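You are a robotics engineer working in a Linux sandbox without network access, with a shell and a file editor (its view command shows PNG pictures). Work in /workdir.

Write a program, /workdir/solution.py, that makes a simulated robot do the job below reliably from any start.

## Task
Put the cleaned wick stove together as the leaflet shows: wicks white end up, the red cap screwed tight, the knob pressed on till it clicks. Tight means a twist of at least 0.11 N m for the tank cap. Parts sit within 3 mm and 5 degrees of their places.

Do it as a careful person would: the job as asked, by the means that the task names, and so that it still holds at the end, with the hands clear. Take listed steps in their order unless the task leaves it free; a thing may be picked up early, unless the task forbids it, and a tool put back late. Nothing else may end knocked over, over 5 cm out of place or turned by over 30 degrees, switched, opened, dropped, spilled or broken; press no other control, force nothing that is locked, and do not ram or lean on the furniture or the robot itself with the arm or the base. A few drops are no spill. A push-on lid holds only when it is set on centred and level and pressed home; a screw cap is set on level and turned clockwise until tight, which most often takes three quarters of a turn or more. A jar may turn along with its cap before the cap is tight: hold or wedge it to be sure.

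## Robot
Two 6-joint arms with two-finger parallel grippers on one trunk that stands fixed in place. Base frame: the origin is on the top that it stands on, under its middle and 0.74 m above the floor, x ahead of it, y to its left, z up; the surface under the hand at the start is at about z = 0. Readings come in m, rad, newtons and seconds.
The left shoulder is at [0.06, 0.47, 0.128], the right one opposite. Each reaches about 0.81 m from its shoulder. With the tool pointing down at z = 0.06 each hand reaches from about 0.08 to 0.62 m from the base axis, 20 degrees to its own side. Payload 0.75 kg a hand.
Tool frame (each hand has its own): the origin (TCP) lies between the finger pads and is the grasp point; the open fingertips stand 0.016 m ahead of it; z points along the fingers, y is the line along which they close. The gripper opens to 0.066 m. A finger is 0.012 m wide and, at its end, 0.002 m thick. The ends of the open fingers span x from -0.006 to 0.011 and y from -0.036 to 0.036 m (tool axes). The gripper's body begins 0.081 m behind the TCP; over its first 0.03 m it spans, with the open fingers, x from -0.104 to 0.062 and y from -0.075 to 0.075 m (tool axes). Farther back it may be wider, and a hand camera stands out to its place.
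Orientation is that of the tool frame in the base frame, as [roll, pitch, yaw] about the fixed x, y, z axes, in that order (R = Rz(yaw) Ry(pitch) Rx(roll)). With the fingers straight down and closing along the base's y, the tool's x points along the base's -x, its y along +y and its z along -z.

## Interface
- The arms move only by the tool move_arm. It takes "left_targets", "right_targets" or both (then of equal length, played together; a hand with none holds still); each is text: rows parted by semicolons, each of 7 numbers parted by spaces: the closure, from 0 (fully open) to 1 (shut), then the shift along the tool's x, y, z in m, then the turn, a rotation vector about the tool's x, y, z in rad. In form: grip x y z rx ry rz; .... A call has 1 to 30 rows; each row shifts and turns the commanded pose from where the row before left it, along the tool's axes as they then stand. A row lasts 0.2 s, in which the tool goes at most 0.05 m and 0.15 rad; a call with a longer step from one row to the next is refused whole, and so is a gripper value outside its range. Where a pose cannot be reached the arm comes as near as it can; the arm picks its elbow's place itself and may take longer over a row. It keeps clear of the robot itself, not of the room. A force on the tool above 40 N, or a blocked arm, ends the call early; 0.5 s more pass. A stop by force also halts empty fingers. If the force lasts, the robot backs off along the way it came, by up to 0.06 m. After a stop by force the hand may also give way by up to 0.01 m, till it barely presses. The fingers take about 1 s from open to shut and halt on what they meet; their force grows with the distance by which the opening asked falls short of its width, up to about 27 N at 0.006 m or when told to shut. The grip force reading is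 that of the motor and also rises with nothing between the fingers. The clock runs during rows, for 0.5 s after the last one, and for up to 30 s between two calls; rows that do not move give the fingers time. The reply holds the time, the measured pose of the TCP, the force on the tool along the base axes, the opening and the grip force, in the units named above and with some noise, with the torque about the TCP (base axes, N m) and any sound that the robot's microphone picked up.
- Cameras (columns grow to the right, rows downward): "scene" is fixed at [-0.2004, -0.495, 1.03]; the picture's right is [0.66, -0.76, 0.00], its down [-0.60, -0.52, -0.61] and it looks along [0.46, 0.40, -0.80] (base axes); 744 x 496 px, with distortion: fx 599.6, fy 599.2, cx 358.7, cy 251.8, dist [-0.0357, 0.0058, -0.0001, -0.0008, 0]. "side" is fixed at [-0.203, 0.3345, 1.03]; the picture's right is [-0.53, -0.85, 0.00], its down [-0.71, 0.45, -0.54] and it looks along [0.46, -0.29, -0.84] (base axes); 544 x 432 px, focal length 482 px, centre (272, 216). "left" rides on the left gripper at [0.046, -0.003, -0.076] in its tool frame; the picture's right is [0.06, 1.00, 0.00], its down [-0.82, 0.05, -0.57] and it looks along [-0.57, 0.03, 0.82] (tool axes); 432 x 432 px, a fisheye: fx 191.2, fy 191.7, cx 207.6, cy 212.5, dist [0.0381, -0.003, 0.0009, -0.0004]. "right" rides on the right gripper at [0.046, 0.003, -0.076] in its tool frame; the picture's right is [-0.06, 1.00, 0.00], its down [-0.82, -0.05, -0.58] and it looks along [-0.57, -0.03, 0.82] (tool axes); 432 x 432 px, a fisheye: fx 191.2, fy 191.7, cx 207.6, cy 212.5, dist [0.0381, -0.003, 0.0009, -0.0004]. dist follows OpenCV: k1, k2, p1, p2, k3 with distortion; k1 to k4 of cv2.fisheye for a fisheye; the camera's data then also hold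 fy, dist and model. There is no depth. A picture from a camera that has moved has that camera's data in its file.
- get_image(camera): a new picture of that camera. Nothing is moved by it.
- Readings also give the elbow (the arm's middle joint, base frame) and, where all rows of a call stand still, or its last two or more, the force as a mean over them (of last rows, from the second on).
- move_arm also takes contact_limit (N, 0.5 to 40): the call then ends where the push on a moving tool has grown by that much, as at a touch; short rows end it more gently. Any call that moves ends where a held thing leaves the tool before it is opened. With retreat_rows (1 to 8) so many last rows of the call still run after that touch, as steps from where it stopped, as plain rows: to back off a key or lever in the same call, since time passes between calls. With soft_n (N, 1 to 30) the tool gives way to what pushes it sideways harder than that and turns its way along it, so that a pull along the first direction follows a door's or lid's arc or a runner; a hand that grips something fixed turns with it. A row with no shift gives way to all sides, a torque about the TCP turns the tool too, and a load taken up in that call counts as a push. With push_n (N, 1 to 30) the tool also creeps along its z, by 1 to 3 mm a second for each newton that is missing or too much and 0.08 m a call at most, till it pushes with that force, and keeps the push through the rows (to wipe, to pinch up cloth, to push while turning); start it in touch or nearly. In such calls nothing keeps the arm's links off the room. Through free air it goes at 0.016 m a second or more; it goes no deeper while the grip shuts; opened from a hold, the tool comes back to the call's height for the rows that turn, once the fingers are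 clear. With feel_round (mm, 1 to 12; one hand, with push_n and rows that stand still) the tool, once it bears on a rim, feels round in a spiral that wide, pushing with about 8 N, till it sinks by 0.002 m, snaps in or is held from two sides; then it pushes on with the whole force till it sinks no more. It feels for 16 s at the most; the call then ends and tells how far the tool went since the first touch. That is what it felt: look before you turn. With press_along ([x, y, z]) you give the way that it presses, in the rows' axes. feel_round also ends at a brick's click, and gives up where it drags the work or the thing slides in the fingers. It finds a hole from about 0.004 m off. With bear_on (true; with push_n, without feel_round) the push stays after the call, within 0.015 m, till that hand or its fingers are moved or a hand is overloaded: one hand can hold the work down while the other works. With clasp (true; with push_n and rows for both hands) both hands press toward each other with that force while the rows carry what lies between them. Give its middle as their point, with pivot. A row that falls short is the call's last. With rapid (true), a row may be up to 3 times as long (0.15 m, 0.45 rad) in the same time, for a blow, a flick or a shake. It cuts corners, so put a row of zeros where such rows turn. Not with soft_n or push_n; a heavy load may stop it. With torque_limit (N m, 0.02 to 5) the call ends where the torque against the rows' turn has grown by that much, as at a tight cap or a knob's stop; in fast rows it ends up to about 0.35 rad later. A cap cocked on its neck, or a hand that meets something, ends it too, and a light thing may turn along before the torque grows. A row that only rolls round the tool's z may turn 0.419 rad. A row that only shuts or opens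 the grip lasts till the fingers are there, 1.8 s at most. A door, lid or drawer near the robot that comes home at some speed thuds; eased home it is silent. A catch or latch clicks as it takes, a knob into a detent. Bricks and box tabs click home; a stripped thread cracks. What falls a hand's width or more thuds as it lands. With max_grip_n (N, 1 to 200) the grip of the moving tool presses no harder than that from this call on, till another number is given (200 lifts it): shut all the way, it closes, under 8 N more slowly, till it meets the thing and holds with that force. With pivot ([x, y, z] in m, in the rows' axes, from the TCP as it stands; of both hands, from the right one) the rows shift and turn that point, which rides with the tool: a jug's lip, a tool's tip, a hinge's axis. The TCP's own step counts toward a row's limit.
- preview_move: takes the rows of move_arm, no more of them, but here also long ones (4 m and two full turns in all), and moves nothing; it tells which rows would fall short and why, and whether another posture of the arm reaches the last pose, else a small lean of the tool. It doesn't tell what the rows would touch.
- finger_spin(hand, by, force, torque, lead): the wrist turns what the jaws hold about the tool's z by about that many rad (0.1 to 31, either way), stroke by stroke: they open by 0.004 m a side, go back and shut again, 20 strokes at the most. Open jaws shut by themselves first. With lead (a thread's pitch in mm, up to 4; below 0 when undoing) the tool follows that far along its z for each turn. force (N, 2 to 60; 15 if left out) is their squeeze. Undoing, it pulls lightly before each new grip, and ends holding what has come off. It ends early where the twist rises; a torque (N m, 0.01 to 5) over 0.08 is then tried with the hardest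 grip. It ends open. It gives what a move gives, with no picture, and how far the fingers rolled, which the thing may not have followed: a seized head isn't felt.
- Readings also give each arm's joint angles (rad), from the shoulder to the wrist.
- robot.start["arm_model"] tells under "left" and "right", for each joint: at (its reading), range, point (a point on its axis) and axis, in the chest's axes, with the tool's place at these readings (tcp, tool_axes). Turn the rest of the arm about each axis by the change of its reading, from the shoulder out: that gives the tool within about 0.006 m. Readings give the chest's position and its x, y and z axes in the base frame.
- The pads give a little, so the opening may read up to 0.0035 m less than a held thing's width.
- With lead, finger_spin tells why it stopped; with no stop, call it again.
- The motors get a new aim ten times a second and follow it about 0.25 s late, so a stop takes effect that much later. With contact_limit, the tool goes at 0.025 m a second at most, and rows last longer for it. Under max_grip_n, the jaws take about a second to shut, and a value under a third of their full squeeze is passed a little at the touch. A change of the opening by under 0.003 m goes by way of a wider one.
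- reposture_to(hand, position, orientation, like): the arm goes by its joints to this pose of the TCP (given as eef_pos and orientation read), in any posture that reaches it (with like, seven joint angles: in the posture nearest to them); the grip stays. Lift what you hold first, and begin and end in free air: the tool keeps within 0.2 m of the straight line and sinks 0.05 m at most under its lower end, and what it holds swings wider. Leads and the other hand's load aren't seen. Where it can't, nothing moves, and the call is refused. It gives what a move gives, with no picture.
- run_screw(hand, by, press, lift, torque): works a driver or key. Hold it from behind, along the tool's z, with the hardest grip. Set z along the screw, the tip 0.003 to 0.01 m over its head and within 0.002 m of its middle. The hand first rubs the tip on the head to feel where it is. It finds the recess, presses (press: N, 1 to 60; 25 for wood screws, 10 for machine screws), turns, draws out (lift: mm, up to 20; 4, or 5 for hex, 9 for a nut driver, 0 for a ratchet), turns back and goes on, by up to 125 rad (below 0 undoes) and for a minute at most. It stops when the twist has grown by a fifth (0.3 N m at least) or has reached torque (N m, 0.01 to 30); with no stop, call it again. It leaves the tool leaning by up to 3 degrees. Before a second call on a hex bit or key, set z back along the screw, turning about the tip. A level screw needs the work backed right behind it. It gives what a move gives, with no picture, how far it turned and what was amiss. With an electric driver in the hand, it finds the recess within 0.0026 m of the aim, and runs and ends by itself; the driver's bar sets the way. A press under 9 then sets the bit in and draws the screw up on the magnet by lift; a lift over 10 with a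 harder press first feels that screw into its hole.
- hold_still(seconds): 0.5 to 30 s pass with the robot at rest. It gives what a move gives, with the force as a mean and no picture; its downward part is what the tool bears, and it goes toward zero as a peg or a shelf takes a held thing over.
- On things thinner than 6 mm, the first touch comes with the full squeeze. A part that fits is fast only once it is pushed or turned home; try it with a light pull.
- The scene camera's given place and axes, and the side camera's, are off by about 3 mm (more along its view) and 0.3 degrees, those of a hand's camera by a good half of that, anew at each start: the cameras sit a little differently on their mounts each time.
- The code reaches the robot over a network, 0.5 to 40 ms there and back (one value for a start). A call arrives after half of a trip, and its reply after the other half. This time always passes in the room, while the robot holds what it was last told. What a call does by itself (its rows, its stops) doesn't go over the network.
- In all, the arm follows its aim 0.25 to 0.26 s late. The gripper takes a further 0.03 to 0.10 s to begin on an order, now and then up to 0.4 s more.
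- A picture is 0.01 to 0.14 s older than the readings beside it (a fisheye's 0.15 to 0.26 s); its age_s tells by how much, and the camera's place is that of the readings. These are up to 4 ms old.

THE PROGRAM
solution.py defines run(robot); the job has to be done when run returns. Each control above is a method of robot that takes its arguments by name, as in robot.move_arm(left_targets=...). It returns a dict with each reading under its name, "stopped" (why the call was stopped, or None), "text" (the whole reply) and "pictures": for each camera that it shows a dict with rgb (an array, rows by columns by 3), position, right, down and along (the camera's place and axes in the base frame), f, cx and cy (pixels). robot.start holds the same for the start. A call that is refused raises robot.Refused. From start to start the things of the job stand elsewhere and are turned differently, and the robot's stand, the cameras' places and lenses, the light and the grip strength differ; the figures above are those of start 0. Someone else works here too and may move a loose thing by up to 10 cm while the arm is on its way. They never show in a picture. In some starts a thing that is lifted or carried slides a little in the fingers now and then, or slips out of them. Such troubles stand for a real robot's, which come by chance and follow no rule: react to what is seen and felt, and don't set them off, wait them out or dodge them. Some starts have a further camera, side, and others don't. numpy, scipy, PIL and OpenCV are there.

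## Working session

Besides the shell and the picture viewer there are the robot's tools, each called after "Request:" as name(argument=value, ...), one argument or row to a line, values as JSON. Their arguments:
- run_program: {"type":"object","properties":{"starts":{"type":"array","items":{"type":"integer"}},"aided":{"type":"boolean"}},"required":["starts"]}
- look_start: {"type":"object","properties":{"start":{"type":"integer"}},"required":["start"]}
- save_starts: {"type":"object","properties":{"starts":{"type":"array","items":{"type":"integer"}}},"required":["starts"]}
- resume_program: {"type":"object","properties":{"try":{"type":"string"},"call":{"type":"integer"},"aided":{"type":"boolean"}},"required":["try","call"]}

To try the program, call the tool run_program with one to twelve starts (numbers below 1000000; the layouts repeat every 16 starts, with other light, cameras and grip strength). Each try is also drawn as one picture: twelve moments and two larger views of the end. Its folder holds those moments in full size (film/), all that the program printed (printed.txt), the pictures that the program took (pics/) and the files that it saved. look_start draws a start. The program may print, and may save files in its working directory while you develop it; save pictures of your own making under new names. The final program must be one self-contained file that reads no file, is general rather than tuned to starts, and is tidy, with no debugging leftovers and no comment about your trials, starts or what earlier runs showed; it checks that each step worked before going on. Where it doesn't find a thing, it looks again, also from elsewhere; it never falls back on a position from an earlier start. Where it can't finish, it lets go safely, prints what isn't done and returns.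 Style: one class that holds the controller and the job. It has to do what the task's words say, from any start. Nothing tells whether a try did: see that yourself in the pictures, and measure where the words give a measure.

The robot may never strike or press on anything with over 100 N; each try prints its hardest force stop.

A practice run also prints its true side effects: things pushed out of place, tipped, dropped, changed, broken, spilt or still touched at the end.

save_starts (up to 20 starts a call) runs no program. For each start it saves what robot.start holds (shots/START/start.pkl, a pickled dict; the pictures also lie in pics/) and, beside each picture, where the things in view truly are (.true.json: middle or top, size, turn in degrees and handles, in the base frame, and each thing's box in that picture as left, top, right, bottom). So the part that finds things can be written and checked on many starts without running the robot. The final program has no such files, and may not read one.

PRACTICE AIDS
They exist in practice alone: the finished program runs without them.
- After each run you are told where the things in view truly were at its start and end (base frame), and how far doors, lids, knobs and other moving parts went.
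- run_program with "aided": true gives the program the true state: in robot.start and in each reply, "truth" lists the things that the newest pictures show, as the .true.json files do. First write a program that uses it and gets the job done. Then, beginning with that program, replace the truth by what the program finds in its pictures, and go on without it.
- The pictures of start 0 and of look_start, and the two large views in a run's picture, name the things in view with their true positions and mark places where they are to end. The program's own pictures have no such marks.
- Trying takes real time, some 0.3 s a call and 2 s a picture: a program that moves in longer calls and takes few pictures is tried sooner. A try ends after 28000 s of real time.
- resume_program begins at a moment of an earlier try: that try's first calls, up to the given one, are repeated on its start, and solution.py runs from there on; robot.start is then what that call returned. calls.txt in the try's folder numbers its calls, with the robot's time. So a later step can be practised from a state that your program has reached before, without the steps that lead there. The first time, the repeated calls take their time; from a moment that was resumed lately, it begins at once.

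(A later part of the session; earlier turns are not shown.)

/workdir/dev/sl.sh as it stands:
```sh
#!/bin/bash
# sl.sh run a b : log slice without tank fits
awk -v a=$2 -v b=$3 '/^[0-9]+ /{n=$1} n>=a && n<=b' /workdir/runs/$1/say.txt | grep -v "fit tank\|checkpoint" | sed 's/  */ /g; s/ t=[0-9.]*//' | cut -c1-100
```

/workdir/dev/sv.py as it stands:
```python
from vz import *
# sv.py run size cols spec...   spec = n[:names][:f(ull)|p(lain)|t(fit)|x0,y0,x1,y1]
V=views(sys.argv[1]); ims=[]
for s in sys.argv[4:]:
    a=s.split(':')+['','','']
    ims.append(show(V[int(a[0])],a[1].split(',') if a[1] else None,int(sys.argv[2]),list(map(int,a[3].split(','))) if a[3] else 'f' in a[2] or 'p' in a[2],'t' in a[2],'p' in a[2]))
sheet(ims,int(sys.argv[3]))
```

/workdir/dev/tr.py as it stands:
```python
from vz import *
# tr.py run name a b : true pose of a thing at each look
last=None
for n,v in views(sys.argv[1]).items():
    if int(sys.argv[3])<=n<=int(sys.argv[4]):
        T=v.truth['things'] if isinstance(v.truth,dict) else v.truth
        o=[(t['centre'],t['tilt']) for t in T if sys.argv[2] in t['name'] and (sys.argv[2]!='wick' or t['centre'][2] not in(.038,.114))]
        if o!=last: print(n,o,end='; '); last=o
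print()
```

Request:
run_program(
  starts=[48,49,52,53,54,55,58,59,60,61,62,63],
  aided=true,
)

```text
start 48: the program ran to its end; ended at 1087 s after 913 calls; force stops 0; side effects: none; picture: runs/020_start48/film.png
truly, at the start (base frame, m): fuel strainer middle [0.12, -0.015, 0.009], turned 96.0 degrees; burner ring middle [0.271, -0.459, 0.024], turned -90.0 degrees; stove wick middle [0.258, 0.378, 0.038], turned -94.0 degrees; stove wick middle [0.255, 0.344, 0.038], turned -94.0 degrees; stove wick middle [0.253, 0.309, 0.038], turned -94.0 degrees; stove wick middle [0.251, 0.274, 0.038], turned -94.0 degrees; stove wick middle [0.248, 0.239, 0.038], turned -94.0 degrees; stove wick middle [0.246, 0.204, 0.038], turned -94.0 degrees; stove wick middle [0.244, 0.169, 0.038], turned -94.0 degrees; stove wick middle [0.242, 0.134, 0.038], turned -94.0 degrees; inner sleeve middle [0.319, -0.295, 0.039], turned -90.0 degrees; middle sleeve middle [0.458, -0.481, 0.047], turned -90.0 degrees; outer sleeve middle [0.447, -0.325, 0.054], turned -90.0 degrees; flame spreader middle [0.083, -0.135, 0.014], turned -34.0 degrees; pot stand middle [0.399, 0.246, 0.02], turned -94.0 degrees; tank cap middle [0.197, 0.26, 0.013], turned -94.0 degrees
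truly, at the end (base frame, m): fuel strainer middle [0.238, -0.115, 0.073], turned 35.0 degrees; burner ring middle [0.336, -0.076, 0.128], turned -44.0 degrees; stove wick middle [0.316, -0.032, 0.114], turned 176.0 degrees; stove wick middle [0.29, -0.059, 0.114], turned -136.0 degrees; stove wick middle [0.352, -0.032, 0.114], turned -97.0 degrees; stove wick middle [0.291, -0.097, 0.114], turned -75.0 degrees; stove wick middle [0.379, -0.057, 0.114], turned -78.0 degrees; stove wick middle [0.317, -0.122, 0.114], turned -91.0 degrees; stove wick middle [0.379, -0.094, 0.114], turned -63.0 degrees; stove wick middle [0.354, -0.121, 0.114], turned -63.0 degrees; inner sleeve middle [0.336, -0.076, 0.147], turned -59.0 degrees; middle sleeve middle [0.336, -0.076, 0.155], turned -59.0 degrees; outer sleeve middle [0.335, -0.077, 0.162], turned -43.0 degrees; flame spreader middle [0.336, -0.076, 0.188], turned -63.0 degrees; pot stand middle [0.33, -0.085, 0.216], turned 151.0 degrees; tank cap middle [0.238, -0.116, 0.08], turned -169.0 degrees
The stove is put together.

start 49: the program ran to its end; ended at 1243 s after 1024 calls; force stops 0; side effects: none; picture: runs/020_start49/film.png
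truly, at the start (base frame, m): fuel strainer middle [0.222, 0.455, 0.009], turned 112.0 degrees; burner ring middle [0.236, -0.471, 0.024], turned -88.0 degrees; stove wick middle [0.263, 0.367, 0.038], turned -90.0 degrees; stove wick middle [0.263, 0.332, 0.038], turned -90.0 degrees; stove wick middle [0.263, 0.297, 0.038], turned -90.0 degrees; stove wick middle [0.263, 0.262, 0.038], turned -90.0 degrees; stove wick middle [0.263, 0.227, 0.038], turned -90.0 degrees; stove wick middle [0.263, 0.192, 0.038], turned -90.0 degrees; stove wick middle [0.263, 0.157, 0.038], turned -90.0 degrees; stove wick middle [0.263, 0.122, 0.038], turned -90.0 degrees; inner sleeve middle [0.134, -0.161, 0.035], turned 99.0 degrees; middle sleeve middle [0.424, -0.488, 0.047], turned -88.0 degrees; outer sleeve middle [0.408, -0.332, 0.054], turned -88.0 degrees; flame spreader middle [0.188, -0.308, 0.018], turned -88.0 degrees; pot stand middle [0.413, 0.245, 0.02], turned -90.0 degrees; tank cap middle [0.222, 0.247, 0.013], turned -18.0 degrees
truly, at the end (base frame, m): fuel strainer middle [0.237, -0.115, 0.073], turned -85.0 degrees; burner ring middle [0.335, -0.076, 0.128], turned -44.0 degrees; stove wick middle [0.315, -0.032, 0.114], turned -179.0 degrees; stove wick middle [0.289, -0.059, 0.114], turned -88.0 degrees; stove wick middle [0.352, -0.032, 0.114], turned -88.0 degrees; stove wick middle [0.29, -0.096, 0.114], turned -75.0 degrees; stove wick middle [0.378, -0.058, 0.114], turned -74.0 degrees; stove wick middle [0.316, -0.122, 0.114], turned -74.0 degrees; stove wick middle [0.379, -0.095, 0.114], turned -73.0 degrees; stove wick middle [0.353, -0.121, 0.114], turned -74.0 degrees; inner sleeve middle [0.334, -0.076, 0.147], turned 85.0 degrees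; middle sleeve middle [0.335, -0.076, 0.155], turned -26.0 degrees; outer sleeve middle [0.334, -0.076, 0.162], turned -41.0 degrees; flame spreader middle [0.334, -0.077, 0.188], turned 19.0 degrees; pot stand middle [0.344, -0.078, 0.216], turned -89.0 degrees; tank cap middle [0.237, -0.116, 0.08], turned -78.0 degrees
Trying again: the spreader is not where it was.
The stove is put together.

start 52: the program ran to its end; ended at 1130 s after 940 calls; force stops 0; side effects: none; picture: runs/020_start52/film.png
truly, at the start (base frame, m): fuel strainer middle [0.305, 0.418, 0.009], turned -130.0 degrees; burner ring middle [0.251, -0.485, 0.024], turned -94.0 degrees; stove wick middle [0.263, 0.367, 0.038], turned -90.0 degrees; stove wick middle [0.263, 0.332, 0.038], turned -90.0 degrees; stove wick middle [0.263, 0.297, 0.038], turned -90.0 degrees; stove wick middle [0.263, 0.262, 0.038], turned -90.0 degrees; stove wick middle [0.263, 0.227, 0.038], turned -90.0 degrees; stove wick middle [0.263, 0.192, 0.038], turned -90.0 degrees; stove wick middle [0.263, 0.157, 0.038], turned -90.0 degrees; stove wick middle [0.263, 0.122, 0.038], turned -90.0 degrees; inner sleeve middle [0.122, -0.088, 0.035], turned -165.0 degrees; middle sleeve middle [0.436, -0.521, 0.047], turned -94.0 degrees; outer sleeve middle [0.436, -0.364, 0.054], turned -94.0 degrees; flame spreader middle [0.219, -0.319, 0.018], turned -94.0 degrees; pot stand middle [0.413, 0.245, 0.02], turned -90.0 degrees; tank cap middle [0.21, 0.245, 0.013], turned -90.0 degrees
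truly, at the end (base frame, m): fuel strainer middle [0.238, -0.116, 0.073], turned -145.0 degrees; burner ring middle [0.335, -0.076, 0.128], turned -44.0 degrees; stove wick middle [0.316, -0.033, 0.114], turned -154.0 degrees; stove wick middle [0.29, -0.06, 0.114], turned -89.0 degrees; stove wick middle [0.352, -0.032, 0.114], turned -89.0 degrees; stove wick middle [0.291, -0.096, 0.114], turned -86.0 degrees; stove wick middle [0.379, -0.058, 0.114], turned -74.0 degrees; stove wick middle [0.317, -0.122, 0.114], turned -74.0 degrees; stove wick middle [0.379, -0.095, 0.114], turned -58.0 degrees; stove wick middle [0.353, -0.121, 0.114], turned -89.0 degrees; inner sleeve middle [0.336, -0.075, 0.147], turned -178.0 degrees; middle sleeve middle [0.336, -0.076, 0.155], turned 57.0 degrees; outer sleeve middle [0.335, -0.076, 0.162], turned -49.0 degrees; flame spreader middle [0.335, -0.075, 0.188], turned -79.0 degrees; pot stand middle [0.329, -0.084, 0.216], turned 151.0 degrees; tank cap middle [0.238, -0.116, 0.08], turned -164.0 degrees
Trying again: the middle slipped out of the fingers.
The stove is put together.

start 53: the program ran to its end; ended at 1112 s after 950 calls; force stops 0; side effects: none; picture: runs/020_start53/film.png
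truly, at the start (base frame, m): fuel strainer middle [0.31, 0.454, 0.009], turned -127.0 degrees; burner ring middle [0.271, -0.459, 0.024], turned -90.0 degrees; stove wick middle [0.263, 0.367, 0.038], turned -90.0 degrees; stove wick middle [0.263, 0.332, 0.038], turned -90.0 degrees; stove wick middle [0.263, 0.297, 0.038], turned -90.0 degrees; stove wick middle [0.263, 0.262, 0.038], turned -90.0 degrees; stove wick middle [0.263, 0.227, 0.038], turned -90.0 degrees; stove wick middle [0.263, 0.192, 0.038], turned -90.0 degrees; stove wick middle [0.263, 0.157, 0.038], turned -90.0 degrees; stove wick middle [0.263, 0.122, 0.038], turned -90.0 degrees; inner sleeve middle [0.135, -0.03, 0.035], turned 135.0 degrees; middle sleeve middle [0.458, -0.481, 0.047], turned -90.0 degrees; outer sleeve middle [0.447, -0.325, 0.054], turned -90.0 degrees; flame spreader middle [0.128, -0.208, 0.014], turned 163.0 degrees; pot stand middle [0.413, 0.245, 0.02], turned -90.0 degrees; tank cap middle [0.21, 0.245, 0.013], turned -90.0 degrees
truly, at the end (base frame, m): burner ring middle [0.335, -0.076, 0.128], turned -44.0 degrees; stove wick middle [0.315, -0.033, 0.114], turned -180.0 degrees; stove wick middle [0.289, -0.06, 0.114], turned -90.0 degrees; stove wick middle [0.351, -0.032, 0.114], turned -89.0 degrees; stove wick middle [0.291, -0.097, 0.114], turned -90.0 degrees; stove wick middle [0.378, -0.058, 0.114], turned -74.0 degrees; stove wick middle [0.317, -0.122, 0.114], turned -74.0 degrees; stove wick middle [0.379, -0.095, 0.114], turned -75.0 degrees; stove wick middle [0.354, -0.121, 0.114], turned -59.0 degrees; inner sleeve middle [0.335, -0.076, 0.147], turned 122.0 degrees; middle sleeve middle [0.335, -0.076, 0.155], turned -53.0 degrees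; outer sleeve middle [0.334, -0.077, 0.162], turned -44.0 degrees; flame spreader middle [0.335, -0.076, 0.188], turned 149.0 degrees; pot stand middle [0.344, -0.076, 0.216], turned -89.0 degrees; tank cap middle [0.238, -0.117, 0.08], turned -164.0 degrees; wick knob middle [0.236, -0.042, 0.091], turned 168.0 degrees
Trying again: the middle slipped out of the fingers.
The stove is put together.

start 54: the program ran to its end; ended at 1133 s after 978 calls; force stops 0; side effects: none; picture: runs/020_start54/film.png
truly, at the start (base frame, m): fuel strainer middle [0.304, 0.458, 0.009], turned -61.0 degrees; burner ring middle [0.223, -0.452, 0.024], turned -95.0 degrees; stove wick middle [0.233, 0.355, 0.038], turned -84.0 degrees; stove wick middle [0.236, 0.321, 0.038], turned -84.0 degrees; stove wick middle [0.239, 0.286, 0.038], turned -84.0 degrees; stove wick middle [0.243, 0.251, 0.038], turned -84.0 degrees; stove wick middle [0.246, 0.216, 0.038], turned -84.0 degrees; stove wick middle [0.25, 0.181, 0.038], turned -84.0 degrees; stove wick middle [0.253, 0.146, 0.038], turned -84.0 degrees; stove wick middle [0.256, 0.112, 0.038], turned -84.0 degrees; inner sleeve middle [0.12, -0.081, 0.035], turned 119.0 degrees; middle sleeve middle [0.408, -0.49, 0.047], turned -95.0 degrees; outer sleeve middle [0.409, -0.333, 0.054], turned -95.0 degrees; flame spreader middle [0.192, -0.285, 0.018], turned -95.0 degrees; pot stand middle [0.394, 0.248, 0.02], turned -84.0 degrees; tank cap middle [0.192, 0.228, 0.013], turned -84.0 degrees
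truly, at the end (base frame, m): fuel strainer middle [0.239, -0.115, 0.073], turned -154.0 degrees; burner ring middle [0.336, -0.075, 0.128], turned -44.0 degrees; stove wick middle [0.316, -0.031, 0.114], turned -165.0 degrees; stove wick middle [0.291, -0.058, 0.114], turned -78.0 degrees; stove wick middle [0.353, -0.031, 0.114], turned -90.0 degrees; stove wick middle [0.292, -0.094, 0.114], turned -78.0 degrees; stove wick middle [0.379, -0.056, 0.114], turned -79.0 degrees; stove wick middle [0.318, -0.121, 0.114], turned -87.0 degrees; stove wick middle [0.38, -0.093, 0.114], turned -74.0 degrees; stove wick middle [0.355, -0.12, 0.114], turned -51.0 degrees; inner sleeve middle [0.336, -0.075, 0.147], turned 106.0 degrees; middle sleeve middle [0.336, -0.076, 0.155], turned -65.0 degrees; outer sleeve middle [0.336, -0.076, 0.162], turned -48.0 degrees; flame spreader middle [0.336, -0.075, 0.188], turned -94.0 degrees; pot stand middle [0.33, -0.084, 0.216], turned 151.0 degrees; tank cap middle [0.239, -0.115, 0.08], turned -167.0 degrees
The stove is put together.

start 55: the program ran to its end; ended at 1094 s after 925 calls; force stops 0; side effects: none; picture: runs/020_start55/film.png
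truly, at the start (base frame, m): fuel strainer middle [0.36, 0.111, 0.013], turned 178.0 degrees; burner ring middle [0.247, -0.466, 0.024], turned 7.0 degrees; stove wick middle [0.244, 0.364, 0.038], turned -87.0 degrees; stove wick middle [0.246, 0.329, 0.038], turned -87.0 degrees; stove wick middle [0.248, 0.294, 0.038], turned -87.0 degrees; stove wick middle [0.25, 0.259, 0.038], turned -87.0 degrees; stove wick middle [0.252, 0.224, 0.038], turned -87.0 degrees; stove wick middle [0.253, 0.189, 0.038], turned -87.0 degrees; stove wick middle [0.255, 0.154, 0.038], turned -87.0 degrees; stove wick middle [0.257, 0.12, 0.038], turned -87.0 degrees; inner sleeve middle [0.106, -0.196, 0.035], turned 86.0 degrees; middle sleeve middle [0.439, -0.502, 0.047], turned -89.0 degrees; outer sleeve middle [0.426, -0.346, 0.054], turned -89.0 degrees; flame spreader middle [0.11, -0.085, 0.014], turned 7.0 degrees; pot stand middle [0.4, 0.25, 0.02], turned -87.0 degrees; tank cap middle [0.198, 0.239, 0.013], turned -87.0 degrees
truly, at the end (base frame, m): fuel strainer middle [0.238, -0.114, 0.073], turned -176.0 degrees; burner ring middle [0.336, -0.075, 0.128], turned 45.0 degrees; stove wick middle [0.316, -0.032, 0.114], turned -174.0 degrees; stove wick middle [0.29, -0.058, 0.114], turned -86.0 degrees; stove wick middle [0.352, -0.032, 0.114], turned -87.0 degrees; stove wick middle [0.29, -0.095, 0.114], turned -87.0 degrees; stove wick middle [0.379, -0.058, 0.114], turned -86.0 degrees; stove wick middle [0.317, -0.121, 0.114], turned -74.0 degrees; stove wick middle [0.38, -0.094, 0.114], turned -74.0 degrees; stove wick middle [0.353, -0.121, 0.114], turned -56.0 degrees; inner sleeve middle [0.336, -0.075, 0.147], turned 71.0 degrees; middle sleeve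 middle [0.336, -0.074, 0.155], turned -59.0 degrees; outer sleeve middle [0.335, -0.076, 0.162], turned -45.0 degrees; flame spreader middle [0.336, -0.075, 0.188], turned -9.0 degrees; pot stand middle [0.344, -0.076, 0.216], turned -90.0 degrees; tank cap middle [0.238, -0.114, 0.08], turned -161.0 degrees
The stove is put together.

start 58: the program ran to its end; ended at 1071 s after 908 calls; force stops 0; side effects: none; picture: runs/020_start58/film.png
truly, at the start (base frame, m): fuel strainer middle [0.065, 0.259, 0.009], turned 109.0 degrees; burner ring middle [0.236, -0.465, 0.024], turned -97.0 degrees; stove wick middle [0.263, 0.367, 0.038], turned -90.0 degrees; stove wick middle [0.263, 0.332, 0.038], turned -90.0 degrees; stove wick middle [0.263, 0.297, 0.038], turned -90.0 degrees; stove wick middle [0.263, 0.262, 0.038], turned -90.0 degrees; stove wick middle [0.263, 0.227, 0.038], turned -90.0 degrees; stove wick middle [0.263, 0.192, 0.038], turned -90.0 degrees; stove wick middle [0.263, 0.157, 0.038], turned -90.0 degrees; stove wick middle [0.263, 0.122, 0.038], turned -90.0 degrees; inner sleeve middle [0.258, -0.293, 0.039], turned -78.0 degrees; middle sleeve middle [0.419, -0.51, 0.047], turned -97.0 degrees; outer sleeve middle [0.427, -0.354, 0.054], turned -97.0 degrees; flame spreader middle [0.109, -0.166, 0.014], turned -25.0 degrees; pot stand middle [0.413, 0.245, 0.02], turned -90.0 degrees; tank cap middle [0.225, 0.243, 0.013], turned -84.0 degrees
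truly, at the end (base frame, m): fuel strainer middle [0.238, -0.116, 0.073], turned 108.0 degrees; burner ring middle [0.335, -0.076, 0.128], turned -44.0 degrees; stove wick middle [0.315, -0.033, 0.114], turned -179.0 degrees; stove wick middle [0.29, -0.059, 0.114], turned -133.0 degrees; stove wick middle [0.353, -0.032, 0.114], turned -88.0 degrees; stove wick middle [0.29, -0.096, 0.114], turned -89.0 degrees; stove wick middle [0.378, -0.057, 0.114], turned -87.0 degrees; stove wick middle [0.316, -0.121, 0.114], turned -89.0 degrees; stove wick middle [0.379, -0.095, 0.114], turned -56.0 degrees; stove wick middle [0.353, -0.121, 0.114], turned -58.0 degrees; inner sleeve middle [0.335, -0.076, 0.147], turned -62.0 degrees; middle sleeve middle [0.335, -0.076, 0.155], turned -65.0 degrees; outer sleeve middle [0.335, -0.077, 0.162], turned -51.0 degrees; flame spreader middle [0.334, -0.075, 0.188], turned -38.0 degrees; pot stand middle [0.329, -0.085, 0.216], turned 151.0 degrees; tank cap middle [0.238, -0.116, 0.08], turned -157.0 degrees
The stove is put together.

start 59: the program ran to its end; ended at 1085 s after 921 calls; force stops 0; side effects: none; picture: runs/020_start59/film.png
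truly, at the start (base frame, m): fuel strainer middle [0.041, 0.086, 0.009], turned 150.0 degrees; burner ring middle [0.267, -0.454, 0.024], turned -91.0 degrees; stove wick middle [0.263, 0.367, 0.038], turned -90.0 degrees; stove wick middle [0.263, 0.332, 0.038], turned -90.0 degrees; stove wick middle [0.263, 0.297, 0.038], turned -90.0 degrees; stove wick middle [0.263, 0.262, 0.038], turned -90.0 degrees; stove wick middle [0.263, 0.227, 0.038], turned -90.0 degrees; stove wick middle [0.263, 0.192, 0.038], turned -90.0 degrees; stove wick middle [0.263, 0.157, 0.038], turned -90.0 degrees; stove wick middle [0.263, 0.122, 0.038], turned -90.0 degrees; inner sleeve middle [0.043, -0.144, 0.035], turned 168.0 degrees; middle sleeve middle [0.454, -0.478, 0.047], turned -91.0 degrees; outer sleeve middle [0.445, -0.322, 0.054], turned -91.0 degrees; flame spreader middle [0.266, -0.294, 0.018], turned -72.0 degrees; pot stand middle [0.413, 0.245, 0.02], turned -90.0 degrees; tank cap middle [0.21, 0.245, 0.013], turned -90.0 degrees
truly, at the end (base frame, m): fuel strainer middle [0.238, -0.113, 0.073], turned 136.0 degrees; burner ring middle [0.335, -0.075, 0.128], turned -45.0 degrees; stove wick middle [0.353, -0.032, 0.114], turned -89.0 degrees; stove wick middle [0.291, -0.094, 0.114], turned -74.0 degrees; stove wick middle [0.379, -0.057, 0.114], turned -90.0 degrees; stove wick middle [0.316, -0.12, 0.114], turned -75.0 degrees; stove wick middle [0.379, -0.094, 0.114], turned -77.0 degrees; stove wick middle [0.353, -0.12, 0.114], turned -58.0 degrees; inner sleeve middle [0.335, -0.075, 0.147], turned 137.0 degrees; middle sleeve middle [0.336, -0.074, 0.155], turned -30.0 degrees; outer sleeve middle [0.336, -0.076, 0.162], turned -45.0 degrees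; flame spreader middle [0.335, -0.075, 0.188], turned -57.0 degrees; pot stand middle [0.344, -0.075, 0.216], turned -89.0 degrees; tank cap middle [0.238, -0.113, 0.08], turned -150.0 degrees; wick knob middle [0.237, -0.039, 0.091], turned -164.0 degrees; burner tray middle [0.352, -0.391, 0.007], turned -91.0 degrees
The stove is put together.

start 60: the program ran to its end; ended at 410 s after 193 calls; force stops 0; side effects: none; picture: runs/020_start60/film.png
truly, at the start (base frame, m): fuel strainer middle [0.025, 0.319, 0.009], turned 90.0 degrees; burner ring middle [0.242, -0.5, 0.024], turned -89.0 degrees; stove wick middle [0.263, 0.367, 0.038], turned -90.0 degrees; stove wick middle [0.263, 0.332, 0.038], turned -90.0 degrees; stove wick middle [0.263, 0.297, 0.038], turned -90.0 degrees; stove wick middle [0.263, 0.262, 0.038], turned -90.0 degrees; stove wick middle [0.263, 0.227, 0.038], turned -90.0 degrees; stove wick middle [0.263, 0.192, 0.038], turned -90.0 degrees; stove wick middle [0.263, 0.157, 0.038], turned -90.0 degrees; stove wick middle [0.263, 0.122, 0.038], turned -90.0 degrees; inner sleeve middle [0.287, -0.335, 0.039], turned -89.0 degrees; middle sleeve middle [0.429, -0.519, 0.047], turned -89.0 degrees; outer sleeve middle [0.415, -0.363, 0.054], turned -89.0 degrees; flame spreader middle [0.195, -0.337, 0.018], turned -89.0 degrees; pot stand middle [0.413, 0.245, 0.02], turned -90.0 degrees; tank cap middle [0.21, 0.245, 0.013], turned -90.0 degrees
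truly, at the end (base frame, m): fuel strainer middle [0.004, 0.402, 0.009], turned 92.0 degrees; burner ring middle [0.242, -0.5, 0.024], turned -89.0 degrees; stove wick middle [0.263, 0.367, 0.038], turned -90.0 degrees; stove wick middle [0.263, 0.332, 0.038], turned -90.0 degrees; stove wick middle [0.263, 0.297, 0.038], turned -90.0 degrees; stove wick middle [0.263, 0.262, 0.038], turned -90.0 degrees; stove wick middle [0.263, 0.227, 0.038], turned -90.0 degrees; stove wick middle [0.263, 0.192, 0.038], turned -90.0 degrees; stove wick middle [0.263, 0.157, 0.038], turned -90.0 degrees; stove wick middle [0.263, 0.122, 0.038], turned -90.0 degrees; inner sleeve middle [0.287, -0.335, 0.039], turned -89.0 degrees; middle sleeve middle [0.429, -0.519, 0.047], turned -89.0 degrees; outer sleeve middle [0.415, -0.363, 0.054], turned -89.0 degrees; flame spreader middle [0.195, -0.337, 0.018], turned -89.0 degrees; pot stand middle [0.413, 0.245, 0.02], turned -90.0 degrees; tank cap middle [0.21, 0.245, 0.013], turned -90.0 degrees
Trying again: the strainer is not where it was.
Trying again: the left hand does not get to its place.
Trying again: the left hand does not get to its place.
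Trying again: the left hand does not get to its place.
Trying again: the left hand does not get to its place.
Trying again: the left hand does not get to its place.
Trying again: the left hand does not get to its place.
Trying again: the left hand does not get to its place.
Stopped because the strainer could not be seated. Not done: strainer, knob, cap, ring, wick, inner, spreader, middle, outer, stand.

start 61: the program ran to its end; ended at 1138 s after 905 calls; force stops 0; side effects: none; picture: runs/020_start61/film.png
truly, at the start (base frame, m): fuel strainer middle [0.133, 0.321, 0.009], turned -49.0 degrees; burner ring middle [0.24, -0.48, 0.024], turned -85.0 degrees; stove wick middle [0.263, 0.367, 0.038], turned -90.0 degrees; stove wick middle [0.263, 0.332, 0.038], turned -90.0 degrees; stove wick middle [0.263, 0.297, 0.038], turned -90.0 degrees; stove wick middle [0.263, 0.262, 0.038], turned -90.0 degrees; stove wick middle [0.263, 0.227, 0.038], turned -90.0 degrees; stove wick middle [0.263, 0.192, 0.038], turned -90.0 degrees; stove wick middle [0.263, 0.157, 0.038], turned -90.0 degrees; stove wick middle [0.263, 0.122, 0.038], turned -90.0 degrees; inner sleeve middle [0.124, -0.118, 0.035], turned 86.0 degrees; middle sleeve middle [0.429, -0.487, 0.047], turned -85.0 degrees; outer sleeve middle [0.405, -0.332, 0.054], turned -85.0 degrees; flame spreader middle [0.25, -0.326, 0.018], turned 143.0 degrees; pot stand middle [0.413, 0.245, 0.02], turned -90.0 degrees; tank cap middle [0.21, 0.245, 0.013], turned -90.0 degrees
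truly, at the end (base frame, m): fuel strainer middle [0.229, -0.107, 0.073], turned 159.0 degrees; burner ring middle [0.328, -0.072, 0.128], turned -47.0 degrees; stove wick middle [0.227, 0.38, 0.038], turned -86.0 degrees; stove wick middle [0.241, 0.341, 0.033], turned -108.0 degrees; stove wick middle [0.349, -0.03, 0.114], turned -92.0 degrees; stove wick middle [0.283, -0.09, 0.114], turned -92.0 degrees; stove wick middle [0.373, -0.057, 0.114], turned -75.0 degrees; stove wick middle [0.308, -0.117, 0.114], turned -77.0 degrees; stove wick middle [0.372, -0.093, 0.114], turned -62.0 degrees; stove wick middle [0.345, -0.118, 0.114], turned -60.0 degrees; inner sleeve middle [0.124, -0.118, 0.035], turned 86.0 degrees; middle sleeve middle [0.429, -0.487, 0.047], turned -85.0 degrees; outer sleeve middle [0.405, -0.332, 0.054], turned -85.0 degrees; flame spreader middle [0.25, -0.326, 0.018], turned 143.0 degrees; pot stand middle [0.381, 0.261, 0.02], turned -89.0 degrees; tank cap middle [0.23, -0.107, 0.08], turned -153.0 degrees
Trying again: the left hand does not get to its place.
Trying again: the wick is not where it was.
Trying again: the fingers missed the wick.
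Trying again: the wick is not where it was.
Trying again: the wick is not where it was.
Trying again: the wick is not where it was.
Trying again: the wick is not where it was.
Trying again: the wick is not where it was.
Stopped because the wick could not be seated. Not done: wick, inner, spreader, middle, outer, stand.

start 62: the program ran to its end; ended at 1106 s after 943 calls; force stops 0; side effects: none; picture: runs/020_start62/film.png
truly, at the start (base frame, m): fuel strainer middle [0.204, 0.449, 0.009], turned -26.0 degrees; burner ring middle [0.271, -0.459, 0.024], turned -90.0 degrees; stove wick middle [0.263, 0.367, 0.038], turned -90.0 degrees; stove wick middle [0.263, 0.332, 0.038], turned -90.0 degrees; stove wick middle [0.263, 0.297, 0.038], turned -90.0 degrees; stove wick middle [0.263, 0.262, 0.038], turned -90.0 degrees; stove wick middle [0.263, 0.227, 0.038], turned -90.0 degrees; stove wick middle [0.263, 0.192, 0.038], turned -90.0 degrees; stove wick middle [0.263, 0.157, 0.038], turned -90.0 degrees; stove wick middle [0.263, 0.122, 0.038], turned -90.0 degrees; inner sleeve middle [0.251, -0.32, 0.039], turned 96.0 degrees; middle sleeve middle [0.458, -0.481, 0.047], turned -90.0 degrees; outer sleeve middle [0.447, -0.325, 0.054], turned -90.0 degrees; flame spreader middle [0.093, -0.196, 0.014], turned 153.0 degrees; pot stand middle [0.413, 0.245, 0.02], turned -90.0 degrees; tank cap middle [0.21, 0.245, 0.013], turned -90.0 degrees
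truly, at the end (base frame, m): burner ring middle [0.336, -0.075, 0.128], turned -44.0 degrees; stove wick middle [0.315, -0.031, 0.114], turned 180.0 degrees; stove wick middle [0.29, -0.058, 0.114], turned -91.0 degrees; stove wick middle [0.352, -0.032, 0.114], turned -93.0 degrees; stove wick middle [0.29, -0.095, 0.114], turned -90.0 degrees; stove wick middle [0.379, -0.057, 0.114], turned -76.0 degrees; stove wick middle [0.317, -0.121, 0.114], turned -62.0 degrees; stove wick middle [0.379, -0.094, 0.114], turned -75.0 degrees; stove wick middle [0.353, -0.12, 0.114], turned -61.0 degrees; inner sleeve middle [0.335, -0.075, 0.147], turned 127.0 degrees; middle sleeve middle [0.335, -0.075, 0.155], turned -60.0 degrees; outer sleeve middle [0.334, -0.076, 0.162], turned -45.0 degrees; flame spreader middle [0.336, -0.074, 0.188], turned 138.0 degrees; pot stand middle [0.343, -0.076, 0.216], turned -89.0 degrees; tank cap middle [0.238, -0.114, 0.08], turned -164.0 degrees; wick knob middle [0.237, -0.04, 0.091], turned -164.0 degrees
The stove is put together.

start 63: the program ran to its end; ended at 1158 s after 974 calls; force stops 0; side effects: none; picture: runs/020_start63/film.png
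truly, at the start (base frame, m): fuel strainer middle [0.081, 0.117, 0.009], turned 179.0 degrees; burner ring middle [0.271, -0.459, 0.024], turned -90.0 degrees; stove wick middle [0.263, 0.368, 0.038], turned -90.0 degrees; stove wick middle [0.263, 0.333, 0.038], turned -90.0 degrees; stove wick middle [0.263, 0.298, 0.038], turned -90.0 degrees; stove wick middle [0.263, 0.263, 0.038], turned -90.0 degrees; stove wick middle [0.263, 0.228, 0.038], turned -90.0 degrees; stove wick middle [0.263, 0.193, 0.038], turned -90.0 degrees; stove wick middle [0.263, 0.158, 0.038], turned -90.0 degrees; stove wick middle [0.263, 0.123, 0.038], turned -90.0 degrees; inner sleeve middle [0.319, -0.295, 0.039], turned -90.0 degrees; middle sleeve middle [0.458, -0.481, 0.047], turned -90.0 degrees; outer sleeve middle [0.447, -0.325, 0.054], turned -90.0 degrees; flame spreader middle [0.079, -0.243, 0.014], turned -156.0 degrees; pot stand middle [0.413, 0.245, 0.02], turned -90.0 degrees; tank cap middle [0.21, 0.245, 0.013], turned -90.0 degrees
truly, at the end (base frame, m): fuel strainer middle [0.238, -0.115, 0.073], turned -89.0 degrees; burner ring middle [0.336, -0.075, 0.128], turned -44.0 degrees; stove wick middle [0.316, -0.032, 0.114], turned -178.0 degrees; stove wick middle [0.352, -0.031, 0.114], turned -91.0 degrees; stove wick middle [0.29, -0.095, 0.114], turned -90.0 degrees; stove wick middle [0.379, -0.057, 0.114], turned -74.0 degrees; stove wick middle [0.317, -0.121, 0.114], turned -87.0 degrees; stove wick middle [0.38, -0.094, 0.114], turned -59.0 degrees; stove wick middle [0.354, -0.12, 0.114], turned -59.0 degrees; inner sleeve middle [0.336, -0.075, 0.147], turned -58.0 degrees; middle sleeve middle [0.336, -0.075, 0.155], turned -59.0 degrees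; outer sleeve middle [0.335, -0.076, 0.162], turned -44.0 degrees; flame spreader middle [0.336, -0.074, 0.188], turned 176.0 degrees; pot stand middle [0.344, -0.076, 0.216], turned -89.0 degrees; tank cap middle [0.238, -0.115, 0.08], turned -164.0 degrees; wick knob middle [0.237, -0.04, 0.091], turned -178.0 degrees
Trying again: the strainer is not where it was.
The stove is put together.
```

```bash
cd /workdir; python3 dev/ev.py 020 700; grep -h TWIST runs/020_*/say.txt | sed 's/0\./\./g' | cut -c1-200
```

```text
020_start48 st kn ca ri wi wi wi wi wi wi wi wi in sp mi ou st
020_start49 st [140   heard: pop] [146 NOTE doubt] [168 UNSEATED knob [0.5 0.4 0.4] [0.0 -0.0 0.0]] [182   heard: pop] kn ca [385 slid ring -1,-0,0,-0,-7,0] ri wi wi wi [602 slid wick -0,-0,2,0,7,-0] wi wi wi wi wi in [835 MISHAP the spreader is not where it was] [853   right hand out of reach, : row 2 (row 2: the arm would meet the robot's body; short by 0.006 m and 0.0 rad)] [859 reposture_to stopped (right hand): the arm was blocked (hand on the robot's body)] sp mi ou st
020_start52 st kn ca ri wi wi wi wi wi wi wi wi in sp [790  stopped in row 5 (right hand): the held thing left the tool] [791 MISHAP the middle slipped out of the fingers] mi ou st
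020_start53 st kn ca ri wi wi [457 slid wick -1,0,-4,-0,-1,-0] [465 slid wick -1,-0,-4,-0,-4,-0] wi [518 slid wick 0,-0,0,1,6,-1] wi wi wi wi wi in sp [801 MISHAP the middle slipped out of the fingers] [802  stopped in row 2 (right hand): the held thing left the tool] mi ou st
020_start54 st [146 slid knob -1,1,0,1,7,-1] kn ca ri wi [437 NOTE again] [457 NOTE again] [474 slid wick -3,0,1,0,8,-1] wi wi wi wi wi wi wi in sp mi ou st
020_start55 st kn ca ri [380 NOTE doubt] wi [428 slid wick 0,0,0,0,7,0] wi wi wi [566 slid wick 3,-0,-2,-1,10,0] wi wi wi wi in sp mi ou st
020_start58 st [135 slid knob -2,0,0,1,7,-1] kn ca ri wi wi [450 slid wick -1,-0,-4,-0,-1,0] wi wi wi wi wi wi in sp mi ou st
020_start59 st kn ca ri wi wi wi wi wi wi wi [702 slid wick -1,1,0,0,7,-0] wi in sp mi ou st
020_start60 [55 MISHAP the strainer is not where it was] [67 worst 0.63] [69   left hand out of reach, : row 22 (row 22: the arm would meet the robot's body; short by 0.005 m and 0.017 rad)] [74 MISHAP the left hand does not get to its place] [85 worst 0.62] [87   left hand out of reach, : row 19 (row 19: the arm would meet the robot's body; short by 0.007 m and 0.035 rad)] [92 MISHAP the left hand does not get to its place] [103 worst 0.64] [105   left hand out of reach, : row 19 (row 19: the arm would meet the robot's body; short by 0.008 m and 0.035 rad)] [110 MISHAP the left hand does not get to its place] [121 worst 0.81] [123   left hand out of reach, : row 16 (row 16: the arm would meet the robot
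020_start61 st kn ca ri [380 NOTE again] wi [441 slid wick 1,0,-1,1,7,-0] wi wi wi wi wi [684 slid wick -4,-0,-15,0,-9,2] [685 NOTE again] [688 slid wick -4,-0,-15,1,-5,2] [704 slid wick -12,0,-21,2,5,1] [705 NOTE again] [708 slid wick -17,-0,-17,1,20,3] [723 NOTE again] [736 slid wick -20,-0,-12,2,25,3] [745 MISHAP the left hand does not get to its place] [745 NOTE again] [758 MISHAP the left hand does not get to its place] [761 slid wick -20,0,-14,1,25,-1] [771 MISHAP the left hand does not get to its place] [775 worst 0.43] [789 MISHAP the wick is not where it was]
020_start62 st [131 slid knob -1,1,1,2,7,-0] kn ca ri wi wi wi [538 slid wick -1,0,1,0,6,-0] wi wi wi wi wi in sp mi ou st
020_start63 [55 MISHAP the strainer is not where it was] st [156 slid knob -1,-0,1,2,7,0] kn ca ri wi [452 MISHAP the left hand does not get to its place] [452 NOTE again] wi wi wi wi wi wi [747 slid wick -1,-0,-1,2,7,-0] wi in sp mi ou st
282 TWIST -.04 .02/ -.04 .07/ -.02 .06/ .04 .06/ -.01 .08/ -.01 .06/ -.03 .05/ -.04 .03/ -.01 .05/ .01 .03/ .03 .06/ .02 .08/ -.01 .04/ -.05 -.18!/ .17 .26 .22 .25 .35 .03
369 TWIST -.05 .07/ .00 .09/ .00 .03/ -.02 .02/ .03 .09/ -.05 .06/ -.02 .04/ .04 .04/ .00 .04/ -.07 .04/ .02 .04/ -.03 .07/ -.01 .07/ .00 -.15!/ .10 .14 .19 .28 .26 .42 .06
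283 TWIST -.02 .05/ .04 .06/ -.04 .05/ .01 .01/ .04 .03/ -.01 .06/ -.01 .05/ -.05 .00/ -.03 .06/ .02 .06/ .04 .07/ .01 .04/ .03 .04/ .01 -.15!/ .16 .24 .25 .35 .05
294 TWIST .02 .03/ .00 .08/ -.04 .04/ -.01 .01/ .03 .05/ -.01 .07/ -.02 .05/ .01 .06/ .02 .02/ .03 .05/ -.04 .05/ -.02 .08/ .00 .07/ .03 -.15!/ .19 .21 .26 .22 .40 .01
300 TWIST .03 .05/ -.02 .06/ -.05 .05/ .02 .05/ -.03 .00/ .00 .03/ .02 .02/ .05 .02/ .03 .05/ .00 .05/ .04 .02/ -.01 .08/ .00 .03/ .00 -.06!/ .13 .20 .24 .23 .19 .14 .19 .48 .00
284 TWIST -.03 .06/ -.06 .05/ .02 .00/ -.02 -.01/ -.04 .03/ .01 .09/ .02 .03/ .03 .02/ .00 .07/ .02 .04/ .05 .06/ .01 .06/ .02 .04/ -.04 -.17!/ .20 .22 .24 .21 .36 .01
285 TWIST -.02 .02/ .05 .00/ .02 .05/ -.01 .04/ .01 .07/ .04 .02/ .03 .07/ .00 .06/ -.03 .06/ .00 .03/ -.07 .05/ .03 .06/ .02 .04/ -.02 -.08!/ .16 .15 .20 .21 .40 -.01
301 TWIST -.02 .04/ -.05 .06/ .01 .06/ .01 .05/ .01 .07/ -.02 .08/ .01 .07/ .01 .09/ -.02 .08/ .00 .07/ -.04 .07/ .02 .04/ -.02 .09/ .00 -.17!/ .23 .21 .22 .22 .51 .03
295 TWIST .00 .02/ .01 .04/ .00 .06/ -.04 .01/ .03 .09/ -.01 .03/ .03 .04/ .00 .04/ .02 .04/ .02 .02/ .05 .03/ -.03 .07/ -.02 .07/ .02 -.08!/ .19 .22 .23 .18 .31 .10
310 TWIST -.01 .07/ -.03 .08/ .02 .07/ -.01 .04/ -.02 .07/ .00 .04/ -.02 .03/ -.03 .03/ .00 .03/ .01 .08/ .00 .05/ -.02 .01/ .01 -.06!/ .04 .04 .04 .04 .06 .03 .05 .03 .01 .05 .03 .02 .01 -.21!/ .14 .
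313 TWIST .01 .07/ .04 .03/ .03 .05/ .05 .09/ .00 .07/ .00 .09/ -.02 .05/ .04 .05/ -.05 .04/ -.01 .04/ -.01 .07/ -.06 .08/ .03 .05/ -.01 -.22!/ .22 .24 .44 .01
```

```bash
cd /workdir/dev && ./sl.sh 020_start49 128 148 | grep -v "look"; ./sl.sh 020_start49 178 206 | grep -v "look\|fit"; echo; ./sl.sh 020_start61 672 712 | grep -v "look\|settle"; python3 tr.py 020_start61 wick 670 790;  python3 tr.py 020_start61 stand 600 890; python3 tr.py 020_start61 cap 600 890
```

```text
 fit knob s=0.56 n=15 sh=1 chi=0 [0.0 -0.1 -0.1] [-0.0 0.2 0.0]
 fit knob s=0.62 n=13 sh=1 chi=2 [-0.0 0.5 2.8] [-7.6 -0.7 0.1]
129 inhand knob w=26.9 s=0.62 [1.1 0.3 -0.7] [0.2 -2.9 -0.8]
132 settle 3 . [-0.4 -0.2 -8.4] [0.2 -0.1 0.2]
135 at knob [-0.2 0.8 2.2] [0.7 -0.1 0.1] F [3.6 -10.8 0.9]
136 at knob [-0.5 0.8 1.2] [0.3 -0.1 0.1] F [2.8 -9.5 3.7]
 fit knob s=0.57 n=72 sh=1 chi=1 [0.1 -0.2 -0.1] [-0.4 0.1 -0.3]
 fit knob s=0.62 n=73 sh=1 chi=2 [0.1 -0.4 -2.7] [6.5 2.0 0.5]
138 inhand knob w=26.9 s=0.62 [-0.6 0.8 1.9] [2.0 3.7 -1.1]
138 at knob [-0.0 0.0 -1.2] [6.8 1.5 0.5] F [2.4 -7.2 3.2]
139 >> move_arm None heard: snap
140 >> move_arm None heard: pop
 fit knob s=0.61 n=40 sh=1 chi=0 [0.1 0.2 0.5] [-0.2 0.0 -0.0]
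 fit knob s=0.61 n=40 sh=1 chi=0 [0.1 0.1 0.8] [-1.7 0.1 -0.0]
146 at knob [0.1 0.3 0.4] [-0.0 -0.0 0.0] F [0.5 -1.0 -1.5]
148 travel right [311.0 -370.4 270.0] 15 poses 0.0s worst 0.01
146 NOTE doubt
180 settle 3 . [0.3 -0.7 0.2] [0.1 -0.2 -0.9]
181 >> move_arm None heard: snap
182 >> move_arm None heard: pop
184 inhand knob w=26.9 s=0.72 [-0.0 0.0 0.5] [-0.0 -1.1 -0.4]
186 travel right [243.4 -35.4 143.0] 4 poses 0.0s worst 0.00
191 inhand knob w=26.9 s=0.74 [-0.1 0.2 0.6] [-0.3 -1.0 -0.3]
191 at knob [0.0 0.5 39.0] [0.2 0.1 -0.4] F [1.3 5.5 -0.3]
193 settle 1 . [-0.4 -0.8 -2.9] [0.1 -0.4 0.7]
197 inhand knob w=26.9 s=0.58 [-0.0 0.1 0.5] [-0.3 -1.0 -0.3]
199 settle 2 . [0.5 -0.3 -4.0] [-0.4 -0.2 -0.2]
202 at knob [0.3 0.3 2.6] [0.1 0.0 0.1] F [2.3 5.6 0.4]
203 >> move_arm None heard: snap
203 at knob [-0.1 0.6 -0.1] [0.3 -0.2 0.2] F [0.1 -1.2 6.6]
205 inhand knob w=26.9 s=0.57 [0.2 0.0 0.4] [-0.7 2.7 -0.1]
205 at knob [-0.1 0.1 -0.0] [-3.2 1.1 0.1] F [-0.9 -2.1 9.8]

 fit wick s=0.69 n=31 sh=1 chi=3 [-1.2 1.7 3.2] [-0.5 1.2 0.0]
 fit wick s=0.70 n=31 sh=1 chi=1 [-1.4 1.8 3.1] [-0.3 1.5 0.1]
673 inhand wick w=9.6 s=0.69 [-0.4 -1.1 -3.9] [-0.4 0.5 0.1]
681 at wick [0.1 -0.9 33.4] [-0.4 -0.3 -0.2] F [2.6 -5.8 2.1]
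682 at wick [0.3 -1.5 4.2] [-0.5 -0.2 0.2] F [0.2 1.5 2.7]
 fit wick s=0.44 n=23 sh=1 chi=1 [0.2 -0.1 -0.3] [-1.1 0.7 -0.1]
 fit wick s=0.52 n=27 sh=1 chi=13 [4.1 -5.3 15.1] [-8.0 -3.5 -2.3]
684 inhand wick w=9.6 s=0.52 [-4.2 -0.1 -14.8] [0.4 -8.8 2.0]
684 at wick [5.5 -8.8 15.9] [-8.5 -4.7 -1.8] F [0.0 0.7 2.4]
685 at wick [3.1 -4.5 11.5] [-2.0 -1.0 0.3] F [0.0 3.7 7.2]
685 NOTE again
 fit wick s=0.66 n=57 sh=1 chi=3 [-2.8 3.3 -0.5] [3.0 2.9 0.1]
 fit wick s=0.69 n=57 sh=1 chi=1 [-3.6 4.4 -0.5] [4.0 3.5 -0.0]
688 inhand wick w=9.6 s=0.66 [-3.5 -0.1 -14.8] [1.0 -4.8 1.6]
688 at wick [0.6 -2.2 54.3] [1.0 1.7 0.3] F [-1.0 3.4 -0.9]
 fit wick s=0.54 n=25 sh=1 chi=2 [-0.6 1.0 2.3] [0.6 1.3 -0.1]
 fit wick s=0.57 n=27 sh=1 chi=2 [-1.4 2.3 -4.1] [5.7 4.5 0.8]
695 inhand wick w=9.6 s=0.54 [-3.8 0.1 -15.6] [1.2 -4.3 1.7]
701 at wick [0.0 -0.8 33.8] [-0.5 -0.3 0.2] F [3.0 -6.9 2.4]
702 at wick [1.2 -2.4 12.0] [-1.2 -0.5 0.0] F [-0.8 3.4 14.4]
 fit wick s=0.40 n=33 sh=1 chi=10 [-1.8 2.5 5.7] [1.6 2.2 0.3]
 fit wick s=0.59 n=37 sh=1 chi=8 [-2.1 2.6 8.8] [7.7 6.0 0.6]
704 inhand wick w=9.6 s=0.59 [-12.3 0.5 -21.0] [1.6 4.7 0.8]
704 at wick [-0.3 -0.3 20.1] [5.9 4.9 0.7] F [-0.6 2.8 15.1]
705 at wick [2.5 -4.9 20.2] [-2.3 -0.9 0.1] F [0.1 -1.6 9.9]
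705 NOTE again
 fit wick s=0.43 n=72 sh=1 chi=6 [-2.4 4.9 4.2] [3.0 1.0 0.4]
 fit wick s=0.48 n=73 sh=1 chi=2 [-3.6 7.5 -0.8] [12.8 5.3 -2.0]
708 inhand wick w=9.6 s=0.48 [-16.9 -0.5 -16.7] [1.1 19.5 3.1]
708 at wick [-1.8 3.4 54.9] [11.0 5.9 -2.0] F [-0.9 -0.1 -2.8]
671 [([0.29, -0.057, 0.164], 2)]; 684 [([0.29, -0.059, 0.118], 1)]; 688 [([0.291, -0.06, 0.157], 2)]; 693 [([0.29, -0.058, 0.149], 0)]; 704 []; 708 [([0.289, -0.058, 0.149], 1)]; 712 [([0.289, -0.057, 0.143], 4)]; 714 [([0.289, -0.056, 0.143], 4)]; 723 [([0.29, -0.061, 0.13], 5)]; 726 [([0.289, -0.06, 0.149], 3)]; 734 [([0.288, -0.056, 0.141], 6)]; 736 [([0.289, -0.056, 0.141], 5)]; 748 [([0.287, -0.054, 0.151], 6)]; 761 [([0.25, 0.341, 0.087], 19)]; 779 [([0.241, 0.341, 0.033], 90)]; 
605 [([0.412, 0.246, 0.02], 0)]; 779 [([0.381, 0.261, 0.02], 0)]; 
605 [([0.237, -0.115, 0.08], 0)]; 748 [([0.237, -0.113, 0.08], 0)]; 761 [([0.23, -0.107, 0.08], 0)]; 
```

```bash
cd /workdir/dev && python3 sv.py 020_start61 330 4 671:wick 673:wick 684:wick:t 688:wick 693:wick 695:wick 684::p:140,120,280,260 688::p:140,120,280,260
```

```text
(no output)
```

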